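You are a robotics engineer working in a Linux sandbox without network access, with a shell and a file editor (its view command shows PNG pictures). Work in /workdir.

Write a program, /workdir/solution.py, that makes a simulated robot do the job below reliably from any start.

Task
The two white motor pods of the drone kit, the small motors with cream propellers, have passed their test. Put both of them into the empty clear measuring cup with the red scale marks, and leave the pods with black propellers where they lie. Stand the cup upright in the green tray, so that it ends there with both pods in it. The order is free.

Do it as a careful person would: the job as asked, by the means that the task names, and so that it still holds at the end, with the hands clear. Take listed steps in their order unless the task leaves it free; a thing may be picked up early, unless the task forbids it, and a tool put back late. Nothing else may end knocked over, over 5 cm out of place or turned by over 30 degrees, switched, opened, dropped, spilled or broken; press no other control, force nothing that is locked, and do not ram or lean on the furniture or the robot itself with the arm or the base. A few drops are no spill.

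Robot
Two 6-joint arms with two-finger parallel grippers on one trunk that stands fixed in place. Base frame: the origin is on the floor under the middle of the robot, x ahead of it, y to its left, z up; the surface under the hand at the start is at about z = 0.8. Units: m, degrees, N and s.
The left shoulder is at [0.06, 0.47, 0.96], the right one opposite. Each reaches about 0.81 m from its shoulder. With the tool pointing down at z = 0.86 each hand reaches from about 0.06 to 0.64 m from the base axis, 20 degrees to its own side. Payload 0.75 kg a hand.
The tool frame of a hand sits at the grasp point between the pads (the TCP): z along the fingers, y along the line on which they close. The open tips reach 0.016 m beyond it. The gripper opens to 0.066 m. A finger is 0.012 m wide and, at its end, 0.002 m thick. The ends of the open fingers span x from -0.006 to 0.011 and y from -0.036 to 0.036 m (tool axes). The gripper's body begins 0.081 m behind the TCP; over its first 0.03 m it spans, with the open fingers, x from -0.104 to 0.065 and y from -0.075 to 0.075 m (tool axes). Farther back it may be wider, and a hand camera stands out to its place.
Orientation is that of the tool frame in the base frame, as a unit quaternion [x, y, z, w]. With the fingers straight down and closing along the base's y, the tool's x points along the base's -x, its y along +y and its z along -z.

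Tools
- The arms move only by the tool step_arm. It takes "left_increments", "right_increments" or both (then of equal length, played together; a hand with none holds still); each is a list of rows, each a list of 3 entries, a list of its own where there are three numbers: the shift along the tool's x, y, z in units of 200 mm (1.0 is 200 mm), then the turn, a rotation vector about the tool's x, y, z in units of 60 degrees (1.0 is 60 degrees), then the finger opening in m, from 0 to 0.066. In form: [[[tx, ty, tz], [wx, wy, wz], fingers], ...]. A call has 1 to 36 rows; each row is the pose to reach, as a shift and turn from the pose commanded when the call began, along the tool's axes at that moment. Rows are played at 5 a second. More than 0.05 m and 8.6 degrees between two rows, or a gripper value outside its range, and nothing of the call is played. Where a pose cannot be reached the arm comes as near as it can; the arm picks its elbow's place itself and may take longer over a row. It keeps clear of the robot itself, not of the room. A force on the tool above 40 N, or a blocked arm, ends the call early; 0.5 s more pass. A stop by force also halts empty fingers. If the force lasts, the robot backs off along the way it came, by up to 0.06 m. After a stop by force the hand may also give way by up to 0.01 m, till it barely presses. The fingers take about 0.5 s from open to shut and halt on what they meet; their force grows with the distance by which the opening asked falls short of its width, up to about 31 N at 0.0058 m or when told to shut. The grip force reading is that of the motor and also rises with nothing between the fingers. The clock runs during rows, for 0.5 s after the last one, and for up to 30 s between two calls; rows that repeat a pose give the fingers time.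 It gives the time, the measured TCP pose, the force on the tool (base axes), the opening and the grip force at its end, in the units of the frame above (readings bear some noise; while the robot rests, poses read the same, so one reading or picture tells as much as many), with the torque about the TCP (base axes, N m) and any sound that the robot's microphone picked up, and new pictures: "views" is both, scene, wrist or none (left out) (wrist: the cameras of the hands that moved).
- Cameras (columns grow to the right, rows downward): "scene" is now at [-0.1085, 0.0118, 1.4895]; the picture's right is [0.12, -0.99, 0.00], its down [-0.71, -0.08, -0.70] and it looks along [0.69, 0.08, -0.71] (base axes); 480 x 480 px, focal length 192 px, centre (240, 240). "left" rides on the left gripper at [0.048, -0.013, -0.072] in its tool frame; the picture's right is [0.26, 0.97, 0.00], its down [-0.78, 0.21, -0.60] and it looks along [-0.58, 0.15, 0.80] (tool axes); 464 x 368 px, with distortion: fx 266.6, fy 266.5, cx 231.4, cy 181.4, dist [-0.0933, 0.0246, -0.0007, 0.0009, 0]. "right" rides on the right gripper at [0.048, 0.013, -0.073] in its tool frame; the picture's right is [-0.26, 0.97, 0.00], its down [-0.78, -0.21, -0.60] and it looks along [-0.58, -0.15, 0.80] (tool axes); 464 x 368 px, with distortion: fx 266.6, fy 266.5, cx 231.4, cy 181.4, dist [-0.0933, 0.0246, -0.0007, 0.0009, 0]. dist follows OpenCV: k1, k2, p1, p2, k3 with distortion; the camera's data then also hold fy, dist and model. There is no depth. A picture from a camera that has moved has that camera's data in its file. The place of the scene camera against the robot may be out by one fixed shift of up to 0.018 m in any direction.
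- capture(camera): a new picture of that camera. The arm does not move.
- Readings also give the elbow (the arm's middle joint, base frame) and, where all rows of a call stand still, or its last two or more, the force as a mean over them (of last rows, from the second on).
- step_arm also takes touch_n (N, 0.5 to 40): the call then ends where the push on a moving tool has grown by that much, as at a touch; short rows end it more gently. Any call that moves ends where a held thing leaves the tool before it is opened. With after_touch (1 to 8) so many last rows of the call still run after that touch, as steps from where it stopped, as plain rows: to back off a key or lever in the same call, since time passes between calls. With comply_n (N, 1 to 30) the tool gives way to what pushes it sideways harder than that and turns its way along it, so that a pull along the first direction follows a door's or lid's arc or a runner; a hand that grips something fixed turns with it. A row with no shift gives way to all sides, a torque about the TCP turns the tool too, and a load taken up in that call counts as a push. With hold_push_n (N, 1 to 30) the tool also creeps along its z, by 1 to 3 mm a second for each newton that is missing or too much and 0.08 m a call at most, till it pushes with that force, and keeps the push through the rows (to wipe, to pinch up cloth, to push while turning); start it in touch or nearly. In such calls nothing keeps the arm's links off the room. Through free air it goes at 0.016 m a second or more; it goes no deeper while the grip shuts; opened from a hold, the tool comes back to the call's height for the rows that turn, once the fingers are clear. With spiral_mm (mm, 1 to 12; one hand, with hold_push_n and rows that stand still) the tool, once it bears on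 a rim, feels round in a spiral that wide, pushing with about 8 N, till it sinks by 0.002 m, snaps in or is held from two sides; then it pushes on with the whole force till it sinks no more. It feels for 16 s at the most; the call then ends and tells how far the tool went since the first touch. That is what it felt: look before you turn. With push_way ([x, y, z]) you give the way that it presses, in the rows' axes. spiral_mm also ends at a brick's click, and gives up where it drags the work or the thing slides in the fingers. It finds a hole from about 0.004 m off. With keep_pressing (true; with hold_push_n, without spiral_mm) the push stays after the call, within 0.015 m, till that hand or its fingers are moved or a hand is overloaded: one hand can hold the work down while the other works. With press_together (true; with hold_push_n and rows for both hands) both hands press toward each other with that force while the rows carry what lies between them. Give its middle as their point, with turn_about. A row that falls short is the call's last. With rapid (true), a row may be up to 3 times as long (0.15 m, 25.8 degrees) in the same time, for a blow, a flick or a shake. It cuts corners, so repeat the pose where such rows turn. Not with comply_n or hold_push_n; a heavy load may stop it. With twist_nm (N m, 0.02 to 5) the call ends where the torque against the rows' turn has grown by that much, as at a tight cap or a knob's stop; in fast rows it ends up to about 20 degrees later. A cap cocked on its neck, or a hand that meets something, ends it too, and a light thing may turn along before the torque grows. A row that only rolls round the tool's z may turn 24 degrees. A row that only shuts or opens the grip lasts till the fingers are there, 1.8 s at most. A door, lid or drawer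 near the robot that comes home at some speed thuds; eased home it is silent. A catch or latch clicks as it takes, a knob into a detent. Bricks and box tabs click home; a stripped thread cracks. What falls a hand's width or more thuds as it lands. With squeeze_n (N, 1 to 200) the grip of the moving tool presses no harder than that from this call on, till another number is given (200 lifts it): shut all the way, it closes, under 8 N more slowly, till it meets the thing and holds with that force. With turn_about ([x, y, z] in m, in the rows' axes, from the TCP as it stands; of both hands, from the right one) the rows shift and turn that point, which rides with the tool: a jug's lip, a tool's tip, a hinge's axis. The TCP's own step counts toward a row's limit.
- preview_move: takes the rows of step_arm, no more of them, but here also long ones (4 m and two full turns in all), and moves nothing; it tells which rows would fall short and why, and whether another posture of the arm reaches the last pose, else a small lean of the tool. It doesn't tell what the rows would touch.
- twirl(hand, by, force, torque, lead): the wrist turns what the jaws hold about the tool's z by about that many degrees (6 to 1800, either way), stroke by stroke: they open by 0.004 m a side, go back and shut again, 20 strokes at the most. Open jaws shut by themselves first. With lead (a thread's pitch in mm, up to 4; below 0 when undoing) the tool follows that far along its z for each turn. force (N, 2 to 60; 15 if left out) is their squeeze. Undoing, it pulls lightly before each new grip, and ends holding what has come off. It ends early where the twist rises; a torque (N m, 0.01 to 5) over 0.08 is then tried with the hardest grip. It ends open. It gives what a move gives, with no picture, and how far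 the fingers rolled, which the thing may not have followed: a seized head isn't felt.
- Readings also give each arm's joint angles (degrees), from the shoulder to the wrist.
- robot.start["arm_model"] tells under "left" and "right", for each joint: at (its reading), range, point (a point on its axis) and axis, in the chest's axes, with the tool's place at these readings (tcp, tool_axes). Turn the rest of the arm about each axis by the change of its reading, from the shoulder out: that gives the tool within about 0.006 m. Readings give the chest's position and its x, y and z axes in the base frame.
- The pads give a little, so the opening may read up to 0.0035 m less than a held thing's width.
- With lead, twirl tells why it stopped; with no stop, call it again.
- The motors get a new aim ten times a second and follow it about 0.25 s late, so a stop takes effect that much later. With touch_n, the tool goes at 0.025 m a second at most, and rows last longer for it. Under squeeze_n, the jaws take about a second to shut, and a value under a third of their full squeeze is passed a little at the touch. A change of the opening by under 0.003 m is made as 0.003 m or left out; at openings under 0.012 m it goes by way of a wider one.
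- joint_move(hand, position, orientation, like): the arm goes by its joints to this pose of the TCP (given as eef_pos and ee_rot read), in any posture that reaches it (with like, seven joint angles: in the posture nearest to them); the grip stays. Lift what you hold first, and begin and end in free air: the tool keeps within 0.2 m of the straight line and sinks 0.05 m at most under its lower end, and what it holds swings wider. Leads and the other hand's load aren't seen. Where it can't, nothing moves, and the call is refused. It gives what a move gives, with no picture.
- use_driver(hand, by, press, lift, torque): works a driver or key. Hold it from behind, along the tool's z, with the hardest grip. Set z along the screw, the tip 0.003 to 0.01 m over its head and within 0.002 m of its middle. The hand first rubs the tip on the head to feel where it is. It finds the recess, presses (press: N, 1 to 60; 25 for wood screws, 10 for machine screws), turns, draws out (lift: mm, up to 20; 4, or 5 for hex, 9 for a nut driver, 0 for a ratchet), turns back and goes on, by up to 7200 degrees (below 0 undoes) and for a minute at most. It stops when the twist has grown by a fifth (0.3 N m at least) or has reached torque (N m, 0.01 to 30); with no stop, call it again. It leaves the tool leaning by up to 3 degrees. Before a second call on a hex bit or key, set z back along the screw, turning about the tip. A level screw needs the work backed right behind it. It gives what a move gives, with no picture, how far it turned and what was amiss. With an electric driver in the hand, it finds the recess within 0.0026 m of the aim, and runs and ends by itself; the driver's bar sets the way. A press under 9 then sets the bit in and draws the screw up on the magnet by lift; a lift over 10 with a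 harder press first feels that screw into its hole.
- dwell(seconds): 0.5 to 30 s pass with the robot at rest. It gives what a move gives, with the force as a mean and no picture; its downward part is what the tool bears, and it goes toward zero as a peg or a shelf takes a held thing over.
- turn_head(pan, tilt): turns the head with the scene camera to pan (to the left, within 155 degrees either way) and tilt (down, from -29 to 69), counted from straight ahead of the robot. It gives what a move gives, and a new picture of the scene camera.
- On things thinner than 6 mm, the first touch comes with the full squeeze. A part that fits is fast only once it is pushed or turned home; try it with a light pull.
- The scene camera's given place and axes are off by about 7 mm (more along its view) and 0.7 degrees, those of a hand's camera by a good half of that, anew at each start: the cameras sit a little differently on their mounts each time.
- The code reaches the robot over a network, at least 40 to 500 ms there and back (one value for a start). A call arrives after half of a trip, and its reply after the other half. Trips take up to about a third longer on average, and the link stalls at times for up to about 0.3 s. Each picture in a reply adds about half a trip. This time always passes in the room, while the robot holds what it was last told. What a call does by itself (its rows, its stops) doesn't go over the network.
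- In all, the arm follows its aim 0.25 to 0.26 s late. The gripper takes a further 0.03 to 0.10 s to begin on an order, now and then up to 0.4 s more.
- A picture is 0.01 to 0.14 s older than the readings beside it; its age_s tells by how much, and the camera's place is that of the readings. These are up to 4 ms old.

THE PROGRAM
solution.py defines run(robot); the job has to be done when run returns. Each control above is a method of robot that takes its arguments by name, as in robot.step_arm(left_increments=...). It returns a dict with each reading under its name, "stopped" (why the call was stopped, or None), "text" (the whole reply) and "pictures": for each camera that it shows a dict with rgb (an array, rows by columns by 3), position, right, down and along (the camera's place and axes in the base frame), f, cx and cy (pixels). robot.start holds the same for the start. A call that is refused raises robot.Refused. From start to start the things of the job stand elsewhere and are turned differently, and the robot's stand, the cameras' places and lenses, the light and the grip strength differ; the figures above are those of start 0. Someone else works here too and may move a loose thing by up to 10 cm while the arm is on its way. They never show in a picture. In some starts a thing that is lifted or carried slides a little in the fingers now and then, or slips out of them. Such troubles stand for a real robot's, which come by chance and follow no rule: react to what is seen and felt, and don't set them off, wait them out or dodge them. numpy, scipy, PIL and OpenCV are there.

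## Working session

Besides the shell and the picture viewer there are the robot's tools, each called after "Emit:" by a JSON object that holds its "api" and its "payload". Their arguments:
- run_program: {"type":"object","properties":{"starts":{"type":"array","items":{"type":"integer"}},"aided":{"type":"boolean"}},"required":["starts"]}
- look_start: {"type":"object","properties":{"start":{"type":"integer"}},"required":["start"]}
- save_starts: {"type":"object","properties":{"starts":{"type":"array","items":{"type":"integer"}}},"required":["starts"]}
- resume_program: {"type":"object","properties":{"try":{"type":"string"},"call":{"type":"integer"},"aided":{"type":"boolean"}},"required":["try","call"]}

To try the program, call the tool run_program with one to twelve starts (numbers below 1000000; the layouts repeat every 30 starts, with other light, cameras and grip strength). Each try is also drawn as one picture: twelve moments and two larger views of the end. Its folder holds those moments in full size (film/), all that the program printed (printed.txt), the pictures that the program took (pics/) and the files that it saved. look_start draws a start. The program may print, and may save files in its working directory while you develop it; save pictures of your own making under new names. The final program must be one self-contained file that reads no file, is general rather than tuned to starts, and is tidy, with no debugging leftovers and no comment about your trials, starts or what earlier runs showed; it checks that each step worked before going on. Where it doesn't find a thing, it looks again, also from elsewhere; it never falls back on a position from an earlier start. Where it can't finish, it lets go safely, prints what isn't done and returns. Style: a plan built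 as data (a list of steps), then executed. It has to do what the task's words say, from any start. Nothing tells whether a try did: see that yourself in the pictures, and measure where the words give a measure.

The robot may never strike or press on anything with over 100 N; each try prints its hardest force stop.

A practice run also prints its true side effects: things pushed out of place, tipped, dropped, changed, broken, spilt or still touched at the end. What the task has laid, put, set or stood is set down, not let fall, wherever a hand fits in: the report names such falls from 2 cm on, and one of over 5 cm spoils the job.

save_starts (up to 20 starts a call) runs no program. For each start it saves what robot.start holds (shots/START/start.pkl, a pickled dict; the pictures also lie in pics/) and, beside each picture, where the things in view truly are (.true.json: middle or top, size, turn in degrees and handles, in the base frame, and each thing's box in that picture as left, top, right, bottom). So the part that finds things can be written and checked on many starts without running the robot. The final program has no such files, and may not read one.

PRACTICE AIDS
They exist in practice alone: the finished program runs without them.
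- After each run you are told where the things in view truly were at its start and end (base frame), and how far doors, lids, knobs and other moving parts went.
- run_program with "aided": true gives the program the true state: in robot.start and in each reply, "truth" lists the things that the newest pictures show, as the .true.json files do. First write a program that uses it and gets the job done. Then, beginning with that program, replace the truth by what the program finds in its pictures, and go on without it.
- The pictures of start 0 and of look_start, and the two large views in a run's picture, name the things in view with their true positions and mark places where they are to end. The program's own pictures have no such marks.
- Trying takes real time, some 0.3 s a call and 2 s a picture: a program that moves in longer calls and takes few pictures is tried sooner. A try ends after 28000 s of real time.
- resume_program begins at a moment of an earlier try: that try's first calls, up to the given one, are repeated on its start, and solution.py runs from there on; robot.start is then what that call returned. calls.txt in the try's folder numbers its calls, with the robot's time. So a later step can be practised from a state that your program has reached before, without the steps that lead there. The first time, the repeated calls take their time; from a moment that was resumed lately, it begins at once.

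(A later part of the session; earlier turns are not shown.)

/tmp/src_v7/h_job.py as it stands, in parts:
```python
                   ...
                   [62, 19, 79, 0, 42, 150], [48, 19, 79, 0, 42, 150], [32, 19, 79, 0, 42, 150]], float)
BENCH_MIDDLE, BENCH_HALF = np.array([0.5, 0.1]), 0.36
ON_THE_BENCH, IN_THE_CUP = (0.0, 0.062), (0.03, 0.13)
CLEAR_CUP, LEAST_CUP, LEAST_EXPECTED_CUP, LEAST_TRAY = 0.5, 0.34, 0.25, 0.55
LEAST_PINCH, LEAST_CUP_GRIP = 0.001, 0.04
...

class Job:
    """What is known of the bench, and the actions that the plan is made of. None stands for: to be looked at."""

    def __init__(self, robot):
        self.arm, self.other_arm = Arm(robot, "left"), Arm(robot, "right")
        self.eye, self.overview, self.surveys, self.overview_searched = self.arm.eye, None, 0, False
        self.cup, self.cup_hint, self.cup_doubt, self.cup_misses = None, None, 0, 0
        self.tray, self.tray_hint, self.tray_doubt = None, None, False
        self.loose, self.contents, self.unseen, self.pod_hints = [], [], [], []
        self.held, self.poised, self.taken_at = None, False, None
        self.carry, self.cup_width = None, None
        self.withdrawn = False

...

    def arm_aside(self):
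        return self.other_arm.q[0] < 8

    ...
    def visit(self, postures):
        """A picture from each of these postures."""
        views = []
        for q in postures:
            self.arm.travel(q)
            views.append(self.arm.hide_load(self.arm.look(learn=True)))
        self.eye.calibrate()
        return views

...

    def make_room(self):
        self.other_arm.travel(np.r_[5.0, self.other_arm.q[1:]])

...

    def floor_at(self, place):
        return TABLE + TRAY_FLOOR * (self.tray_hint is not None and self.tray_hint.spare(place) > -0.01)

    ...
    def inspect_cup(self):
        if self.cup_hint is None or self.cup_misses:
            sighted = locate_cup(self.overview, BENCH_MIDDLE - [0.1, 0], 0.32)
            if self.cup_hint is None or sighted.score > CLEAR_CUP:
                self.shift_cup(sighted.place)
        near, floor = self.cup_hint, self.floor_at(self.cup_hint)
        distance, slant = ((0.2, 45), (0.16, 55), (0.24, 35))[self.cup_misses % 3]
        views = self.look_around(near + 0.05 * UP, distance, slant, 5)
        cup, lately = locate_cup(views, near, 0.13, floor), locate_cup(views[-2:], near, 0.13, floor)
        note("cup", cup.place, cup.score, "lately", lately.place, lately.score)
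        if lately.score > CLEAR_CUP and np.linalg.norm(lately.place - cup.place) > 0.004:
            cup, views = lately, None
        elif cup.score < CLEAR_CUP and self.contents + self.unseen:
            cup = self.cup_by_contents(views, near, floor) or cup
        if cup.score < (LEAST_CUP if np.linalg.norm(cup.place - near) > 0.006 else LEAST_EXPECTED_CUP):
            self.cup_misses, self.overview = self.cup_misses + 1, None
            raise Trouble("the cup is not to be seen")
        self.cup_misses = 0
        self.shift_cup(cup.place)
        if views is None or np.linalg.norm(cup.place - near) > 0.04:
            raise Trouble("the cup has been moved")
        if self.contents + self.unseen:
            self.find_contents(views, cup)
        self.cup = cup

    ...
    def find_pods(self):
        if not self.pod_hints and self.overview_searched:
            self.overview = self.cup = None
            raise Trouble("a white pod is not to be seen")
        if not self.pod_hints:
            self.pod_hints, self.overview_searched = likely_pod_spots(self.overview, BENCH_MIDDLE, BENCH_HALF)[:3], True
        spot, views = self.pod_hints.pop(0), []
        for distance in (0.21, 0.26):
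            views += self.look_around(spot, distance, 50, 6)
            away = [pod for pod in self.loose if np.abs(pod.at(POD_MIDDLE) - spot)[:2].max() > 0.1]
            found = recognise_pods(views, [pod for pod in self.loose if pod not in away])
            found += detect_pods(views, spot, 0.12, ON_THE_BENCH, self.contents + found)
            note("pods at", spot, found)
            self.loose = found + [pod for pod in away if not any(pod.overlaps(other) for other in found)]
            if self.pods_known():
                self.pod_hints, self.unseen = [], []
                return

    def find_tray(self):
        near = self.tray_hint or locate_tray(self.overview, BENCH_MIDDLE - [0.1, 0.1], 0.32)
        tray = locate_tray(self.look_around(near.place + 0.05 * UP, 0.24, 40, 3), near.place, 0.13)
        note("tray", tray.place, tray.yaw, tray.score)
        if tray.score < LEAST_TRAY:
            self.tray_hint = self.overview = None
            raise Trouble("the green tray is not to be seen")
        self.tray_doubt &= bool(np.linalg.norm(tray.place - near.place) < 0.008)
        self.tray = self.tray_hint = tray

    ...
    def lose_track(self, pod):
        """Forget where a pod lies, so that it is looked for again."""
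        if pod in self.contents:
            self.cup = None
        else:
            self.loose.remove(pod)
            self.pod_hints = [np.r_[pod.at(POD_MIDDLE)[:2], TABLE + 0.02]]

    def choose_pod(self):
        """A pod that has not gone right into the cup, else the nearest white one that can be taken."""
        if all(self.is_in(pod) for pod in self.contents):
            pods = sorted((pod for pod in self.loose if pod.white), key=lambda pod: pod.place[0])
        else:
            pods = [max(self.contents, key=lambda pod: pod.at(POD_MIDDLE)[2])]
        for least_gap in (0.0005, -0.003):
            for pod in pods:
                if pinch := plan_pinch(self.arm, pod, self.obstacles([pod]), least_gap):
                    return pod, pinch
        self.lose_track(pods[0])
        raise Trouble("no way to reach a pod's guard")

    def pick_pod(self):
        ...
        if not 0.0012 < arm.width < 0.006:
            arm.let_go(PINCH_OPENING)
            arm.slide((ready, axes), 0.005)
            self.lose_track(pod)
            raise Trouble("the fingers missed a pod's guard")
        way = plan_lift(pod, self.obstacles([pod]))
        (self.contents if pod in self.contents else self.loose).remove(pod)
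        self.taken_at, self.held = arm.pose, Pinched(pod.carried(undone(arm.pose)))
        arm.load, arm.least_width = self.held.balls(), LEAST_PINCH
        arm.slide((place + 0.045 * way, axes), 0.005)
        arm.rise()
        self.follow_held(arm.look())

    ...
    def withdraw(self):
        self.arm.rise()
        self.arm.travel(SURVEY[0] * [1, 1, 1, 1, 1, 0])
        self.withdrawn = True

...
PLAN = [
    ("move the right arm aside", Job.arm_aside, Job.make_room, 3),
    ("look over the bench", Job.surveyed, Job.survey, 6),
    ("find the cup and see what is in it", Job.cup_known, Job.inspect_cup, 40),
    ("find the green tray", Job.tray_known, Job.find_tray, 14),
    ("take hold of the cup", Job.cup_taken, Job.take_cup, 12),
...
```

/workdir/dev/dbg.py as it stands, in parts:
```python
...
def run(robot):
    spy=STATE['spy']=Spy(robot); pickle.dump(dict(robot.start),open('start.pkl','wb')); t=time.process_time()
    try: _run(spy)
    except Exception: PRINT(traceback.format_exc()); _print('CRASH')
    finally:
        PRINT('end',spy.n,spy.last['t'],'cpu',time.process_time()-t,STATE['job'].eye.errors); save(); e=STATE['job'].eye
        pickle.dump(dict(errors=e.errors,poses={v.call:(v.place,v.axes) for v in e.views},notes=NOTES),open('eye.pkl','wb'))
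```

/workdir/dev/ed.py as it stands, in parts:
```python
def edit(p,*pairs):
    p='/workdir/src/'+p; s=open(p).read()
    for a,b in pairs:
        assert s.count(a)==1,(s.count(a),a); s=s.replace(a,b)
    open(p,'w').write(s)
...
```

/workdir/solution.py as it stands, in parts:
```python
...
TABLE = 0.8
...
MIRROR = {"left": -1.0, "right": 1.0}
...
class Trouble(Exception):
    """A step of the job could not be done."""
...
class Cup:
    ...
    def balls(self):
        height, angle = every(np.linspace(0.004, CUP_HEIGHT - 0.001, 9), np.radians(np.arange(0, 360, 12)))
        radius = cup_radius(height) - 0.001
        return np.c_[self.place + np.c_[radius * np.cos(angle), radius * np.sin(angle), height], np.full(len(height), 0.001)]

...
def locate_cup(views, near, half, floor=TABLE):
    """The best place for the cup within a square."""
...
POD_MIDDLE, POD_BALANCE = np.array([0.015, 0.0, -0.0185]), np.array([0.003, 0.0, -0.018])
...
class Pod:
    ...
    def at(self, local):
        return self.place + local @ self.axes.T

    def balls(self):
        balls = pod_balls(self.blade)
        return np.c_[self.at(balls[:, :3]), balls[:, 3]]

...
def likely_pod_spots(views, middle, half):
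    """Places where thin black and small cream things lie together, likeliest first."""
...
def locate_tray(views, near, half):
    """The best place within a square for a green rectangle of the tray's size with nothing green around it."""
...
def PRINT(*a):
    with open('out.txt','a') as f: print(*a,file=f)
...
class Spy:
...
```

```bash
cd /workdir; cat src/e_pods.py
```

```text
# ---------------------------------------------------------------- the pods
# A pod's frame has its origin at the propeller's hub, z along the shaft and x toward the middle of the guard.

GUARD_RADIUS, GUARD_LEVEL, GUARD_SPAN, BLADE_LEVEL, SLEEVE_LEVEL = 0.034, 0.002, 55.0, -0.0015, -0.028
POD_MIDDLE, POD_BALANCE = np.array([0.015, 0.0, -0.0185]), np.array([0.003, 0.0, -0.018])
BODY = np.array([[-39, 3.9], [-36, 4.6], [-31, 5.1], [-26, 5.4], [-20, 5.5], [-15, 5.7], [-11, 3.7], [-7, 3.7]]) / 1000
LEAST_HELD = 0.1


def guard_arc(degrees):
    a = np.radians(degrees)
    return np.stack([GUARD_RADIUS * np.cos(a), GUARD_RADIUS * np.sin(a), GUARD_LEVEL + 0 * a], -1)


def struts(count):
    t = np.linspace(0.08, 0.96, count)[:, None]
    curve = np.hstack([(1 - t) ** 3, 3 * t * (1 - t) ** 2, 3 * t * t * (1 - t), t ** 3]) @ np.array(
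        [[3.2, 6.2, -18.8], [11.3, 9.2, -14.4], [26.0, 14.1, -18.4], [30.0, 15.4, 1.2]]) / 1000
    return [curve, curve * [1, -1, 1]]


def sections(line, width, depth, across=(0.1, 1.0, 0.2)):
    """Elliptic cross-sections along a line: the middle and two half axes of each."""
    way = unit(np.gradient(line, axis=0))
    second = unit(np.cross(way, across))
    return np.stack([line, np.cross(second, way) * np.reshape(width, (-1, 1)), second * np.reshape(depth, (-1, 1))], 1)


def guard_sections():
    arc = sections(guard_arc(np.linspace(1 - GUARD_SPAN, GUARD_SPAN - 1, 23)), 0.0016, 0.0007, UP)
    return np.concatenate([arc] + [sections(line, 0.0011, 0.0011) for line in struts(11)])


def body_sections():
    level = np.linspace(-0.036, -0.013, 10)
    radius = np.interp(level, BODY[:6, 0], BODY[:6, 1])
    hub = [[-0.001 * UP, 0.0027 * np.eye(3)[n], 0.0027 * np.eye(3)[n - 1]] for n in range(3)]
    return np.concatenate([sections(level[:, None] * UP, radius, radius), hub])


def clamp_sections(toward):
    """The black band round the body, on the side that faces this way."""
    a = np.arctan2(toward[1], toward[0]) + np.radians(np.linspace(-60, 60, 9))
    return sections(np.c_[0.0058 * np.cos(a), 0.0058 * np.sin(a), -0.0227 + 0 * a], 0.0006, 0.0006, UP)


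def blade_sections(degrees):
    out = np.linspace(0.006, 0.027, 7)
    width = np.interp(out, [0.006, 0.013, 0.02, 0.027], [0.003, 0.0043, 0.0041, 0.0028])
    blade = sections(np.c_[out, 0 * out, BLADE_LEVEL + 0 * out], width, 0.0005, [0.0, 0.96, -0.28])
    return np.concatenate([blade @ turn(2, degrees + half).T for half in (0, 180)])


def pod_balls(blade):
    """The pod as small balls (x, y, z, radius); the first 25 are the guard's arc, the last 16 the propeller."""
    out = np.r_[np.linspace(-0.0283, -0.005, 8), np.linspace(0.005, 0.0283, 8)]
    parts = [(guard_arc(np.linspace(-GUARD_SPAN, GUARD_SPAN, 25)), 0.0012), (np.concatenate(struts(13)), 0.0012),
             (BODY[:, :1] * UP, BODY[:, 1]), (-0.001 * UP[None], 0.0026),
             (out[:, None] * turn(2, blade)[:, 0] + BLADE_LEVEL * UP, 0.0022)]
    return np.concatenate([np.c_[middles, np.broadcast_to(radius, len(middles))] for middles, radius in parts])


def climb(score, spread, rounds, count=96):
    """Random search, from zeros, for the few numbers with the best score."""
    chance, mean, scatter = np.random.default_rng(0), np.zeros(len(spread)), np.diag(np.square(spread))
    for _ in range(rounds):
        tries = chance.multivariate_normal(mean, scatter, count, method="eigh")
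        best = tries[np.argsort(-score(tries))[:count // 8]]
        scatter, mean = 0.45 * scatter + 0.55 * (best - mean).T @ (best - mean) / len(best), best.mean(0)
    return mean


@lru_cache(28)
def dark_and_pale(view, blur):
    """Two measures of each pixel: one high for black things, one high for white and cream things."""
    r, g, b = np.moveaxis(view.rgb.astype(np.float32), -1, 0)
    tones = np.stack([-np.log(0.1 * r + 0.4 * g + 0.5 * b + 10), 1.6 * np.log(r + 20) - 0.6 * np.log(b + 20)], -1)
    return cv2.GaussianBlur(tones, (0, 0), 0.55 * blur)


class Pod:
    """A motor pod: its pose, the angle of its propeller, its colour and how well its guard showed."""

    def __init__(self, place, axes, blade=0.0, white=None):
        self.place, self.axes, self.blade, self.white, self.score = place, axes, blade, white, 0.0

    def at(self, local):
        return self.place + local @ self.axes.T

    def balls(self):
        balls = pod_balls(self.blade)
        return np.c_[self.at(balls[:, :3]), balls[:, 3]]

    def copy(self):
        return Pod(self.place, self.axes, self.blade, self.white)

    def carried(self, pose):
        """The same pod, taken from the frame with this pose into the frame around it."""
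        return Pod(pose[0] + pose[1] @ self.place, pose[1] @ self.axes, self.blade, self.white)

    def nudged(self, by):
        axes = self.axes @ spin(by[..., 3:] / 0.025)
        return self.at(POD_MIDDLE) + by[..., :3] - axes @ POD_MIDDLE, axes

    def keep_near(self, spread, point=None):
        """A penalty for poses away from this one, and a stiffer one for moving a point that is held."""
        marks = np.array([[0.0, 0.0, -0.035], [0.02, 0.028, 0.0], [0.02, -0.028, 0.0]])
        if point is not None:
            marks = np.r_[marks, [(point - self.place) @ self.axes] * 6]
        start = self.at(marks)

        def penalty(places, axes):
            moved = np.linalg.norm(places[:, None] + marks @ flipped(axes) - start, axis=-1)
            return 0.008 * np.log1p((moved / spread) ** 2).sum(1)
        return penalty

    def outline(self, view, parts, blur):
        """Points just outside and just inside both edges of each cross-section, as this view sees it."""
        ray = parts[:, 0] - (view.place - self.place) @ self.axes
        across = unit(np.cross(unit(np.cross(parts[:, 1], parts[:, 2])), ray))
        half = np.hypot((across * parts[:, 1]).sum(1), (across * parts[:, 2]).sum(1))
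        pixel = blur * np.linalg.norm(ray, axis=1) / view.focal[0]
        inside, outside = np.maximum(half - pixel, 0), np.maximum(half, 0.6 * pixel) + pixel
        return (parts[:, 0] + np.stack([-outside, -inside, inside, outside])[..., None] * across).astype(np.float32)

    def matcher(self, views, parts, pale, blur):
        """A function that tells for many nudges how well these parts then stand out from their background."""
        outlines = [self.outline(view, parts, blur).reshape(-1, 3) for view in views]

        def match(by):
            places, axes = self.nudged(by)
            total, count = 0.0, 0.0
            for view, outline in zip(views, outlines):
                local = outline @ (flipped(axes) @ view.axes).astype(np.float32)
                local += ((places - view.place) @ view.axes)[:, None]
                uv = view.pixels(local).reshape(len(by), 4, -1, 2)
                tones = sample(dark_and_pale(view, blur), uv)
                tone = np.where(pale, tones[..., 1], tones[..., 0])
                a, b = np.tanh(2 * (tone[:, 1] - tone[:, 0])), np.tanh(2 * (tone[:, 2] - tone[:, 3]))
                seen = view.sees(uv[:, 0]) & view.sees(uv[:, 3])
                total, count = total + ((a + b + 2 * np.minimum(a, b)) / 4 * seen).mean(1), count + seen.mean(1)
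            return total / (0.75 * count + 0.25 * max(count.max(), 0.4 * len(views)))
        return match

    def shows(self, views, parts, pale):
        return float(self.matcher(views, parts, pale, 1)(np.zeros((1, 6)))[0])

    def parts(self):
        parts = guard_sections()
        guard = len(parts)
        if self.white is not None:
            parts = np.concatenate([parts, body_sections(), blade_sections(self.blade)])
        return parts, (np.arange(len(parts)) >= guard) & bool(self.white)

    def fit(self, views, blurs=(2, 1), penalty=lambda places, axes: 0.0):
        for blur in blurs:
            match = self.matcher(views, *self.parts(), blur)
            by = climb(lambda by: match(by) - penalty(*self.nudged(by)), [0.0006 * blur] * 6,
                       7 if len(views) > 3 else 16)
            self.place, self.axes = self.nudged(by)
        self.score = self.shows(views, guard_sections(), False)
        return self

    def is_clear(self, views):
        """Whether guard, body and propeller all show where this pose puts them."""
        rest = self.shows(views, body_sections(), self.white) + self.shows(views, blade_sections(self.blade), self.white)
        return self.score > 0.2 and rest > 0.3 and self.score + rest > 0.65

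    def overlaps(self, other):
        if np.linalg.norm(self.place - other.place) < 0.006:
            return True
        return (cKDTree(other.balls()[:, :3]).query(self.balls()[:60, :3])[0] < 0.003).mean() > 0.35

    def find_blade(self, views, white, angles):
        """The best of these propeller angles for a pod of this colour, and how well it shows."""
        scores = [self.shows(views, blade_sections(angle), white) for angle in angles]
        return float(angles[np.argmax(scores)]), max(scores)

    def find_colour(self, views):
        found = {white: self.find_blade(views, white, np.arange(-90, 90, 6)) for white in (True, False)}
        self.white = max(found, key=lambda white: found[white][1] + self.shows(views, body_sections(), white))
        self.blade, _ = self.find_blade(views, self.white, found[self.white][0] + np.arange(-4, 5, 2))


class Pinched(Pod):
    """A white pod in the tool frame, held by its guard, which can slide and roll between the pads but stays between them."""

    SLACK = np.array([0.0015, 0.0004, 0.001, 0.002, 0.003])

    def __init__(self, pod):
        degrees = np.arange(-GUARD_SPAN, GUARD_SPAN + 1)
        arc = pod.at(guard_arc(degrees))
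        nearest = np.argmin(np.abs(arc[:, 0]) + 0.3 * np.abs(arc[:, 2] - TIP + 0.003))
        flatten = spin(np.cross(pod.axes[:, 2], [0.0, np.sign(pod.axes[1, 2]), 0.0]))
        super().__init__(arc[nearest] * [1, 0, 1] + flatten @ (pod.place - arc[nearest]), flatten @ pod.axes, pod.blade, True)
        self.pinched = degrees[nearest]

    def nudged(self, by):
        pivot, tangent = self.at(guard_arc(self.pinched)), self.axes @ turn(2, self.pinched)[:, 1]
        swing = spin(by[..., 3:4] / 0.03 * np.eye(3)[1]) @ spin(by[..., 4:5] / 0.03 * tangent)
        return pivot + by[..., :3] + swing @ (self.place - pivot), swing @ self.axes

    def follow(self, view):
        """Take the pose that a view, given in the tool frame, shows, if it shows the pod at all."""
        body, total = body_sections(), np.zeros(5)
        parts = [(guard_sections(), False, 2), (clamp_sections((view.place - self.place) @ self.axes), False, 2),
                 (body[:-3], True, 2), (body[-3:], True, 1)]
        for blur in (5, 3, 1.7, 1):
            matchers = [(self.matcher([view], part, pale, blur), weight / 7) for part, pale, weight in parts]

            def match(by):
                return sum(weight * matcher(by) for matcher, weight in matchers)
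            total += climb(lambda by: match(total + by) - 0.03 * np.log1p(((total + by) / self.SLACK) ** 2).sum(1),
                           self.SLACK * blur / 3.5, 9, 160)
        self.score = float(match(total[None])[0])
        if self.score > LEAST_HELD:
            self.place, self.axes = self.nudged(total)


def balls_of(things):
    return np.concatenate([np.zeros((0, 4))] + [thing.balls() for thing in things])


def stands_out(tone, size):
    """By how much things narrower than size pixels rise above what is around them."""
    return cv2.morphologyEx(tone, cv2.MORPH_TOPHAT, cv2.getStructuringElement(cv2.MORPH_ELLIPSE, (size, size)))


def thin_dark_lines(view):
    return np.clip((stands_out(dark_and_pale(view, 1)[..., 0], 7) - 0.06) / 0.4, 0, 1)


def pod_clues(view, known):
    """How much each pixel looks like a guard and like a white body; what belongs to known pods is played down."""
    clues = np.dstack([thin_dark_lines(view), np.clip(stands_out(dark_and_pale(view, 2)[..., 1], 23) / 0.9, 0, 1)])
    return np.where(view.cover(balls_of(known), 0.001)[..., None], np.minimum(clues, np.float32(0.3)), clues)


def guess_pods(views, low, high, known, white, chance):
    """Likely poses of pods in a box: arcs through places that look dark and thin from all sides, with a white body if asked."""
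    step = 0.0013
    grid = np.stack(np.meshgrid(*[np.arange(a, b, step, np.float32) for a, b in zip(low, high)], indexing="ij"), -1)
    total, seen = 0.0, np.float32(0)
    for view in views:
        uv = view.project(grid)
        visible = view.sees(uv)[..., None]
        total, seen = total + visible * sample(pod_clues(view, known), uv), seen + visible
    lines, bodies = np.moveaxis(total / np.maximum(seen + 0.3, 0.5 * len(views) + 1), -1, 0)
    thickest = ndimage.maximum_filter(lines, 3)
    peaks = np.flatnonzero(lines >= thickest - 0.04)
    points = grid.reshape(-1, 3)[peaks[np.argsort(-lines.ravel()[peaks])[:1500]]]
    lines, bodies = np.pad(np.maximum(lines, thickest - 0.15) ** 2, 1), np.pad(white * 0.5 * bodies ** 2, 1)

    def value(volume, spots):
        index = np.clip(np.rint((spots - low) / step).astype(int) + 1, 0, np.array(volume.shape) - 1)
        return volume[index[..., 0], index[..., 1], index[..., 2]]

    pairs = cKDTree(points).query_pairs(0.054, output_type="ndarray")
    a, b = points[pairs[chance.permutation(len(pairs))[:200000]].T]
    half = np.linalg.norm(b - a, axis=1) / 2
    a, b, half = (v[half > 0.018][:40000] for v in (a, b, half))
    y = unit(b - a)
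    first, swing = unit(np.cross(y, chance.normal(size=y.shape))), np.radians(np.arange(0, 360, 15))[:, None, None]
    x = np.cos(swing) * first + np.sin(swing) * np.cross(y, first)
    hubs = (a + b) / 2 - x * np.sqrt(GUARD_RADIUS ** 2 - half ** 2)[:, None]
    x, y, hubs = x.reshape(-1, 3), np.broadcast_to(y, x.shape).reshape(-1, 3), hubs.reshape(-1, 3)
    for degrees, keep in (([-14, 0, 14], 30000), (np.linspace(-40, 40, 15), 1500)):
        score = sum(value(lines, hubs + along * x + across * y) for along, across, _ in guard_arc(np.array(degrees)))
        shaft = (SLEEVE_LEVEL - GUARD_LEVEL) * np.cross(x, y)
        score = score / len(degrees) + np.maximum(value(bodies, hubs + shaft), value(bodies, hubs - shaft))
        x, y, hubs = (v[np.argsort(-score)[:keep]] for v in (x, y, hubs))
    turns = np.array([turn(2, degrees) @ turn(0, flip) for degrees in range(-24, 25, 4) for flip in (0, 180)])
    axes = (np.stack([x, y, np.cross(x, y)], -1)[:, None] @ turns).reshape(-1, 3, 3)
    places = np.repeat(hubs, len(turns), 0) - GUARD_LEVEL * axes[..., 2]
    score = sum(value(lines, places + axes @ point) for point in guard_sections()[:, 0]) / len(guard_sections())
    score += 0.5 * value(bodies, places + SLEEVE_LEVEL * axes[..., 2])
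    score[places[:, 2] + np.minimum(axes[:, 2, 2] * BODY[0, 0], 0) < TABLE - 0.004] = 0
    guesses = []
    while len(guesses) < 12 and len(score) and score.max() > 0:
        best = np.argmax(score)
        guesses.append(Pod(places[best], axes[best]))
        score[(np.linalg.norm(places - places[best], axis=1) < 0.008) & (angle_between(axes, axes[best]) < 22)] = 0
    return guesses


def confirm_pods(views, guesses, known):
    """Those guesses that turn out to be further pods."""
    pods = list(known)
    for pod in sorted((guess.fit(views, (2,)) for guess in guesses), key=lambda pod: -pod.score):
        if pod.score > 0.1 and not any(pod.overlaps(other) for other in pods):
            pod.fit(views, (1,)).find_colour(views)
            if pod.fit(views, (1.5, 1)).is_clear(views) and not any(pod.overlaps(other) for other in pods):
                pods.append(pod)
    return pods[len(known):]


def recognise_pods(views, expected):
    """The pods that show about where they are expected."""
    return confirm_pods(views, [Pod(pod.place, pod.axes).fit(views, (4, 3)) for pod in expected], [])


def detect_pods(views, middle, half, levels, known, most=4):
    """Further pods within a box, apart from those already known."""
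    low, high = np.r_[middle[:2] - half, TABLE + levels[0]], np.r_[middle[:2] + half, TABLE + levels[1]]
    pods, chance, misses = [], np.random.default_rng(0), 0
    while misses < 3 and len(pods) < most:
        found = confirm_pods(views, guess_pods(views, low, high, known + pods, misses != 1, chance), known + pods)
        pods, misses = pods + found, misses + (not found)
    return sorted(pods, key=lambda pod: -pod.score)[:max(most, 0)]
```

```bash
cd /workdir/dev; cat fault.py kinds.py; cat ed.py; cat mod.py; cat seg.sh; cat calls.py
```

```text
# ---- fault injection (practice only)
FAULT=dict(done=False,count=0)
def _kind(spy):
    return KINDS[int(round(abs(spy.start['left_eef_pos'][0])*1e4))%len(KINDS)]
_get=Spy.__getattr__
def _faulty(s,name):
    g=_get(s,name)
    if name!='step_arm': return g
    def h(**kw):
        j=STATE['job']; kind=_kind(s); rows=kw.get('left_increments')
        if FAULT['done'] or rows is None or j.arm.least_width is None: return g(**kw)
        pod=kind[0]=='pod' and j.held is not None and len(j.contents)==kind[1]; cup=kind[0]=='cup' and j.carry is not None
        if pod or cup:
            FAULT['count']+=1
            if FAULT['count']==kind[2]:
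                FAULT['done']=True; k=max(1,int(len(rows)*kind[3]))
                g(left_increments=rows[:k]); z=[0,0,0]
                r=dict(g(left_increments=[[z,z,.066 if cup else .02]]*4+[[z,z,0.0]]*8)); r['stopped']='injected slip'
                PRINT('FAULT',kind,r['left_eef_pos'],r['left_grip_width']); return r
        return g(**kw)
    return h
Spy.__getattr__=_faulty
_find_tray=Job.find_tray
def _bad_tray(self):
    _find_tray(self); kind=_kind(STATE['spy'])
    if kind[0]=='tray' and not FAULT['done']:
        FAULT['done']=True; self.tray.place=self.tray.place+turn(2,self.tray.yaw)@np.array([kind[1],kind[2],0]); PRINT('FAULT',kind)
PLAN[:]=[(a,b,_bad_tray if c is _find_tray else c,d) for a,b,c,d in PLAN]
KINDS=[('cup',0,1,.7),('cup',0,2,.5),('cup',0,3,.9),('tray',.025,.012),('tray',0,.022),('tray',.05,.05),('pod',1,3,.8)]
def edit(p,*pairs):
    p='/workdir/src/'+p; s=open(p).read()
    for a,b in pairs:
        assert s.count(a)==1,(s.count(a),a); s=s.replace(a,b)
    open(p,'w').write(s)
def span(p,a,b,new):
    p='/workdir/src/'+p; s=open(p).read(); i=s.index(a); j=s.index(b,i)
    open(p,'w').write(s[:i]+new+s[j:])
import glob,sys,pickle,time
sys.path.insert(0,'/workdir/dev')
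for _f in sorted(glob.glob('/workdir/src/[a-z]_*.py')): exec(compile(open(_f).read(),_f,'exec'))
from data import sheet,load,plot
np.set_printoptions(suppress=True,linewidth=200,precision=4)
def start_of(n): return pickle.load(open(f'/workdir/shots/{n}/start.pkl','rb'))
def q_of(r,side='left'): return inverse(side,np.array(r[side+'_eef_pos']),Rotation.from_quat(r[side+'_ee_rot']).as_matrix())
def show_err(e): return 'dq %s mount %s %s base %s %s'%(e[:6].round(2),(e[6:9]*1000).round(1),np.degrees(e[9:12]).round(2),np.degrees(e[12:14]).round(2),(e[14:]*1000).round(1))
#!/bin/sh
# seg.sh RUN from to
cat ../runs/$1/out.txt | awk -v a=$2 -v b=$3 '{if($1+0>0)n=$1} n>=a && n<=b' | sed -E -e 's/ was <[^>]*>//' -e 's/ s 0.00//' -e 's/ com \[[^]]*\]//' -e 's/  +/ /g' | cut -c1-190
import pickle,sys,numpy as np
L=pickle.load(open(f'/workdir/runs/{sys.argv[1]}/log.pkl','rb')); a,b=map(int,sys.argv[2:4])
for i,(n,r,k) in enumerate(L):
    if a<=i+1<=b:
        T=r.get('truth',[]); c=next((t['centre'] for t in T if t['name']=='measuring cup'),[0,0,0])
        print(i+1,n[:4],r.get('t',''),r.get('left_eef_pos',''),r.get('left_grip_width',''),r.get('left_finger_force',''),r.get('left_ft_force',''),len(k.get('left_increments',[])),c,[((np.array(t['centre'])-c+[0,0,.04])*1000).round().astype(int).tolist() for t in T if 'white clock' in t['name']],(r.get('stopped') or '')[:50])
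```

```bash
cd /workdir/dev; python - <<'E'
from ed import *
import re
p='/workdir/src/h_job.py'; s=open(p).read()
s=s.replace('self.eye.','self.arm.eye.')
open(p,'w').write(s)
edit('h_job.py',
("""        self.eye, self.overview, self.surveys, self.overview_searched = self.arm.eye, None, 0, False
""","""        self.setbacks, self.overview, self.surveys, self.overview_searched = 0, None, 0, False
"""),
("""    def arm_aside(self):
""","""    def arm_suits(self):
        return self.setbacks < 2

    def arm_aside(self):
"""),
("""    def make_room(self):
""","""    def change_hands(self):
        \"\"\"Leave the rest to the other arm, whose camera has to see everything for itself.\"\"\"
        self.withdraw()
        self.arm, self.other_arm, self.setbacks, self.withdrawn = self.other_arm, self.arm, 0, False
        self.overview = self.cup = self.tray = None
        self.pod_hints, self.loose = self.pod_hints + [spot_under(pod) for pod in self.loose if pod.white], []

    def make_room(self):
"""),
("""    def floor_at(self, place):""","""    def near_bench(self, ahead):
        \"\"\"The middle of the working arm's part of the bench, this far ahead.\"\"\"
        return np.array([ahead, -0.1 * MIRROR[self.arm.side]])

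    def floor_at(self, place):"""),
("locate_cup(self.overview, BENCH_MIDDLE - [0.1, 0], 0.32)","locate_cup(self.overview, self.near_bench(0.4), 0.32)"),
("likely_pod_spots(self.overview, BENCH_MIDDLE, BENCH_HALF)[:3]","likely_pod_spots(self.overview, self.near_bench(0.5), 0.36)[:3]"),
("locate_tray(self.overview, BENCH_MIDDLE - [0.1, 0.1], 0.32)","locate_tray(self.overview, np.array([0.4, 0.0]), 0.32)"),
("BENCH_MIDDLE, BENCH_HALF = np.array([0.5, 0.1]), 0.36\n",""),
("""            self.overview = self.cup = None
            raise Trouble("a white pod is not to be seen")""","""            self.overview, self.cup, self.setbacks = None, None, self.setbacks + 1
            raise Trouble("a white pod is not to be seen")"""),
("""            self.pod_hints = [np.r_[pod.at(POD_MIDDLE)[:2], TABLE + 0.02]]

    def choose""","""            self.pod_hints = [spot_under(pod)]

    def choose"""),
("""        self.pod_hints = [np.r_[pod.at(POD_MIDDLE)[:2], TABLE + 0.02]]
        if np""","""        self.pod_hints = [spot_under(pod)]
        if np"""),
("""        self.lose_track(pods[0])
        raise""","""        self.lose_track(pods[0])
        self.setbacks += 1
        raise"""),
("""        arm.load, arm.least_width = self.held.balls(), LEAST_PINCH
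""","""        arm.load, arm.least_width, self.setbacks = self.held.balls(), LEAST_PINCH, 0
"""),
("""class Job:
""","""def spot_under(pod):
    return np.r_[pod.at(POD_MIDDLE)[:2], TABLE + 0.02]


class Job:
"""),
("""    ("move the right arm aside", Job.arm_aside, Job.make_room, 3),
    ("look over the bench", Job.surveyed, Job.survey, 6),
""","""    ("choose an arm that can reach the pods", Job.arm_suits, Job.change_hands, 3),
    ("move the idle arm aside", Job.arm_aside, Job.make_room, 8),
    ("look over the bench", Job.surveyed, Job.survey, 10),
"""),
)
E
grep -n "BENCH_" ../src/*.py; grep -n "\.eye" dbg.py
cat > drop.py <<'E'
# ---- repeated pod drops (practice only)
DROP=dict(left=3,count=0,at=None,rng=None)
_get=Spy.__getattr__
def _faulty(s,name):
    g=_get(s,name)
    if name!='step_arm': return g
    def h(**kw):
        j=STATE['job']; key=j.arm.side+'_increments'; rows=kw.get(key)
        if DROP['rng'] is None: DROP['rng']=np.random.default_rng(int(abs(s.start['left_eef_pos'][0])*1e4))
        rng=DROP['rng']
        if j.held is None: DROP['at']=None
        if not DROP['left'] or rows is None or j.arm.least_width is None or j.held is None: return g(**kw)
        if DROP['at'] is None: DROP['at']=rng.uniform(2,32) if rng.random()<.8 else 1e9; DROP['t0']=s.last['t']
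        k=int((DROP['t0']+DROP['at']-s.last['t'])*5)
        if k<len(rows):
            DROP['left']-=1; DROP['at']=1e9
            g(**{key:rows[:max(k,1)]}); z=[0,0,0]
            r=dict(g(**{key:[[z,z,.02]]*4+[[z,z,0.0]]*8})); r['stopped']='injected slip'
            PRINT('FAULT',round(r['t']-DROP['t0']),r[j.arm.side+'_eef_pos'],r[j.arm.side+'_grip_width']); return r
        return g(**kw)
    return h
Spy.__getattr__=_faulty
PLAN[:]=[(a,b,c,2*d) for a,b,c,d in PLAN]
E
sed -i "s/STATE\['job'\]\.eye/STATE['job'].arm.eye/g" dbg.py; ./mk.sh dbg.py drop.py; python -c "import ast;ast.parse(open('/workdir/solution.py').read())"
```

```text
42:        PRINT('end',spy.n,spy.last['t'],'cpu',time.process_time()-t,STATE['job'].eye.errors); save(); e=STATE['job'].eye
```

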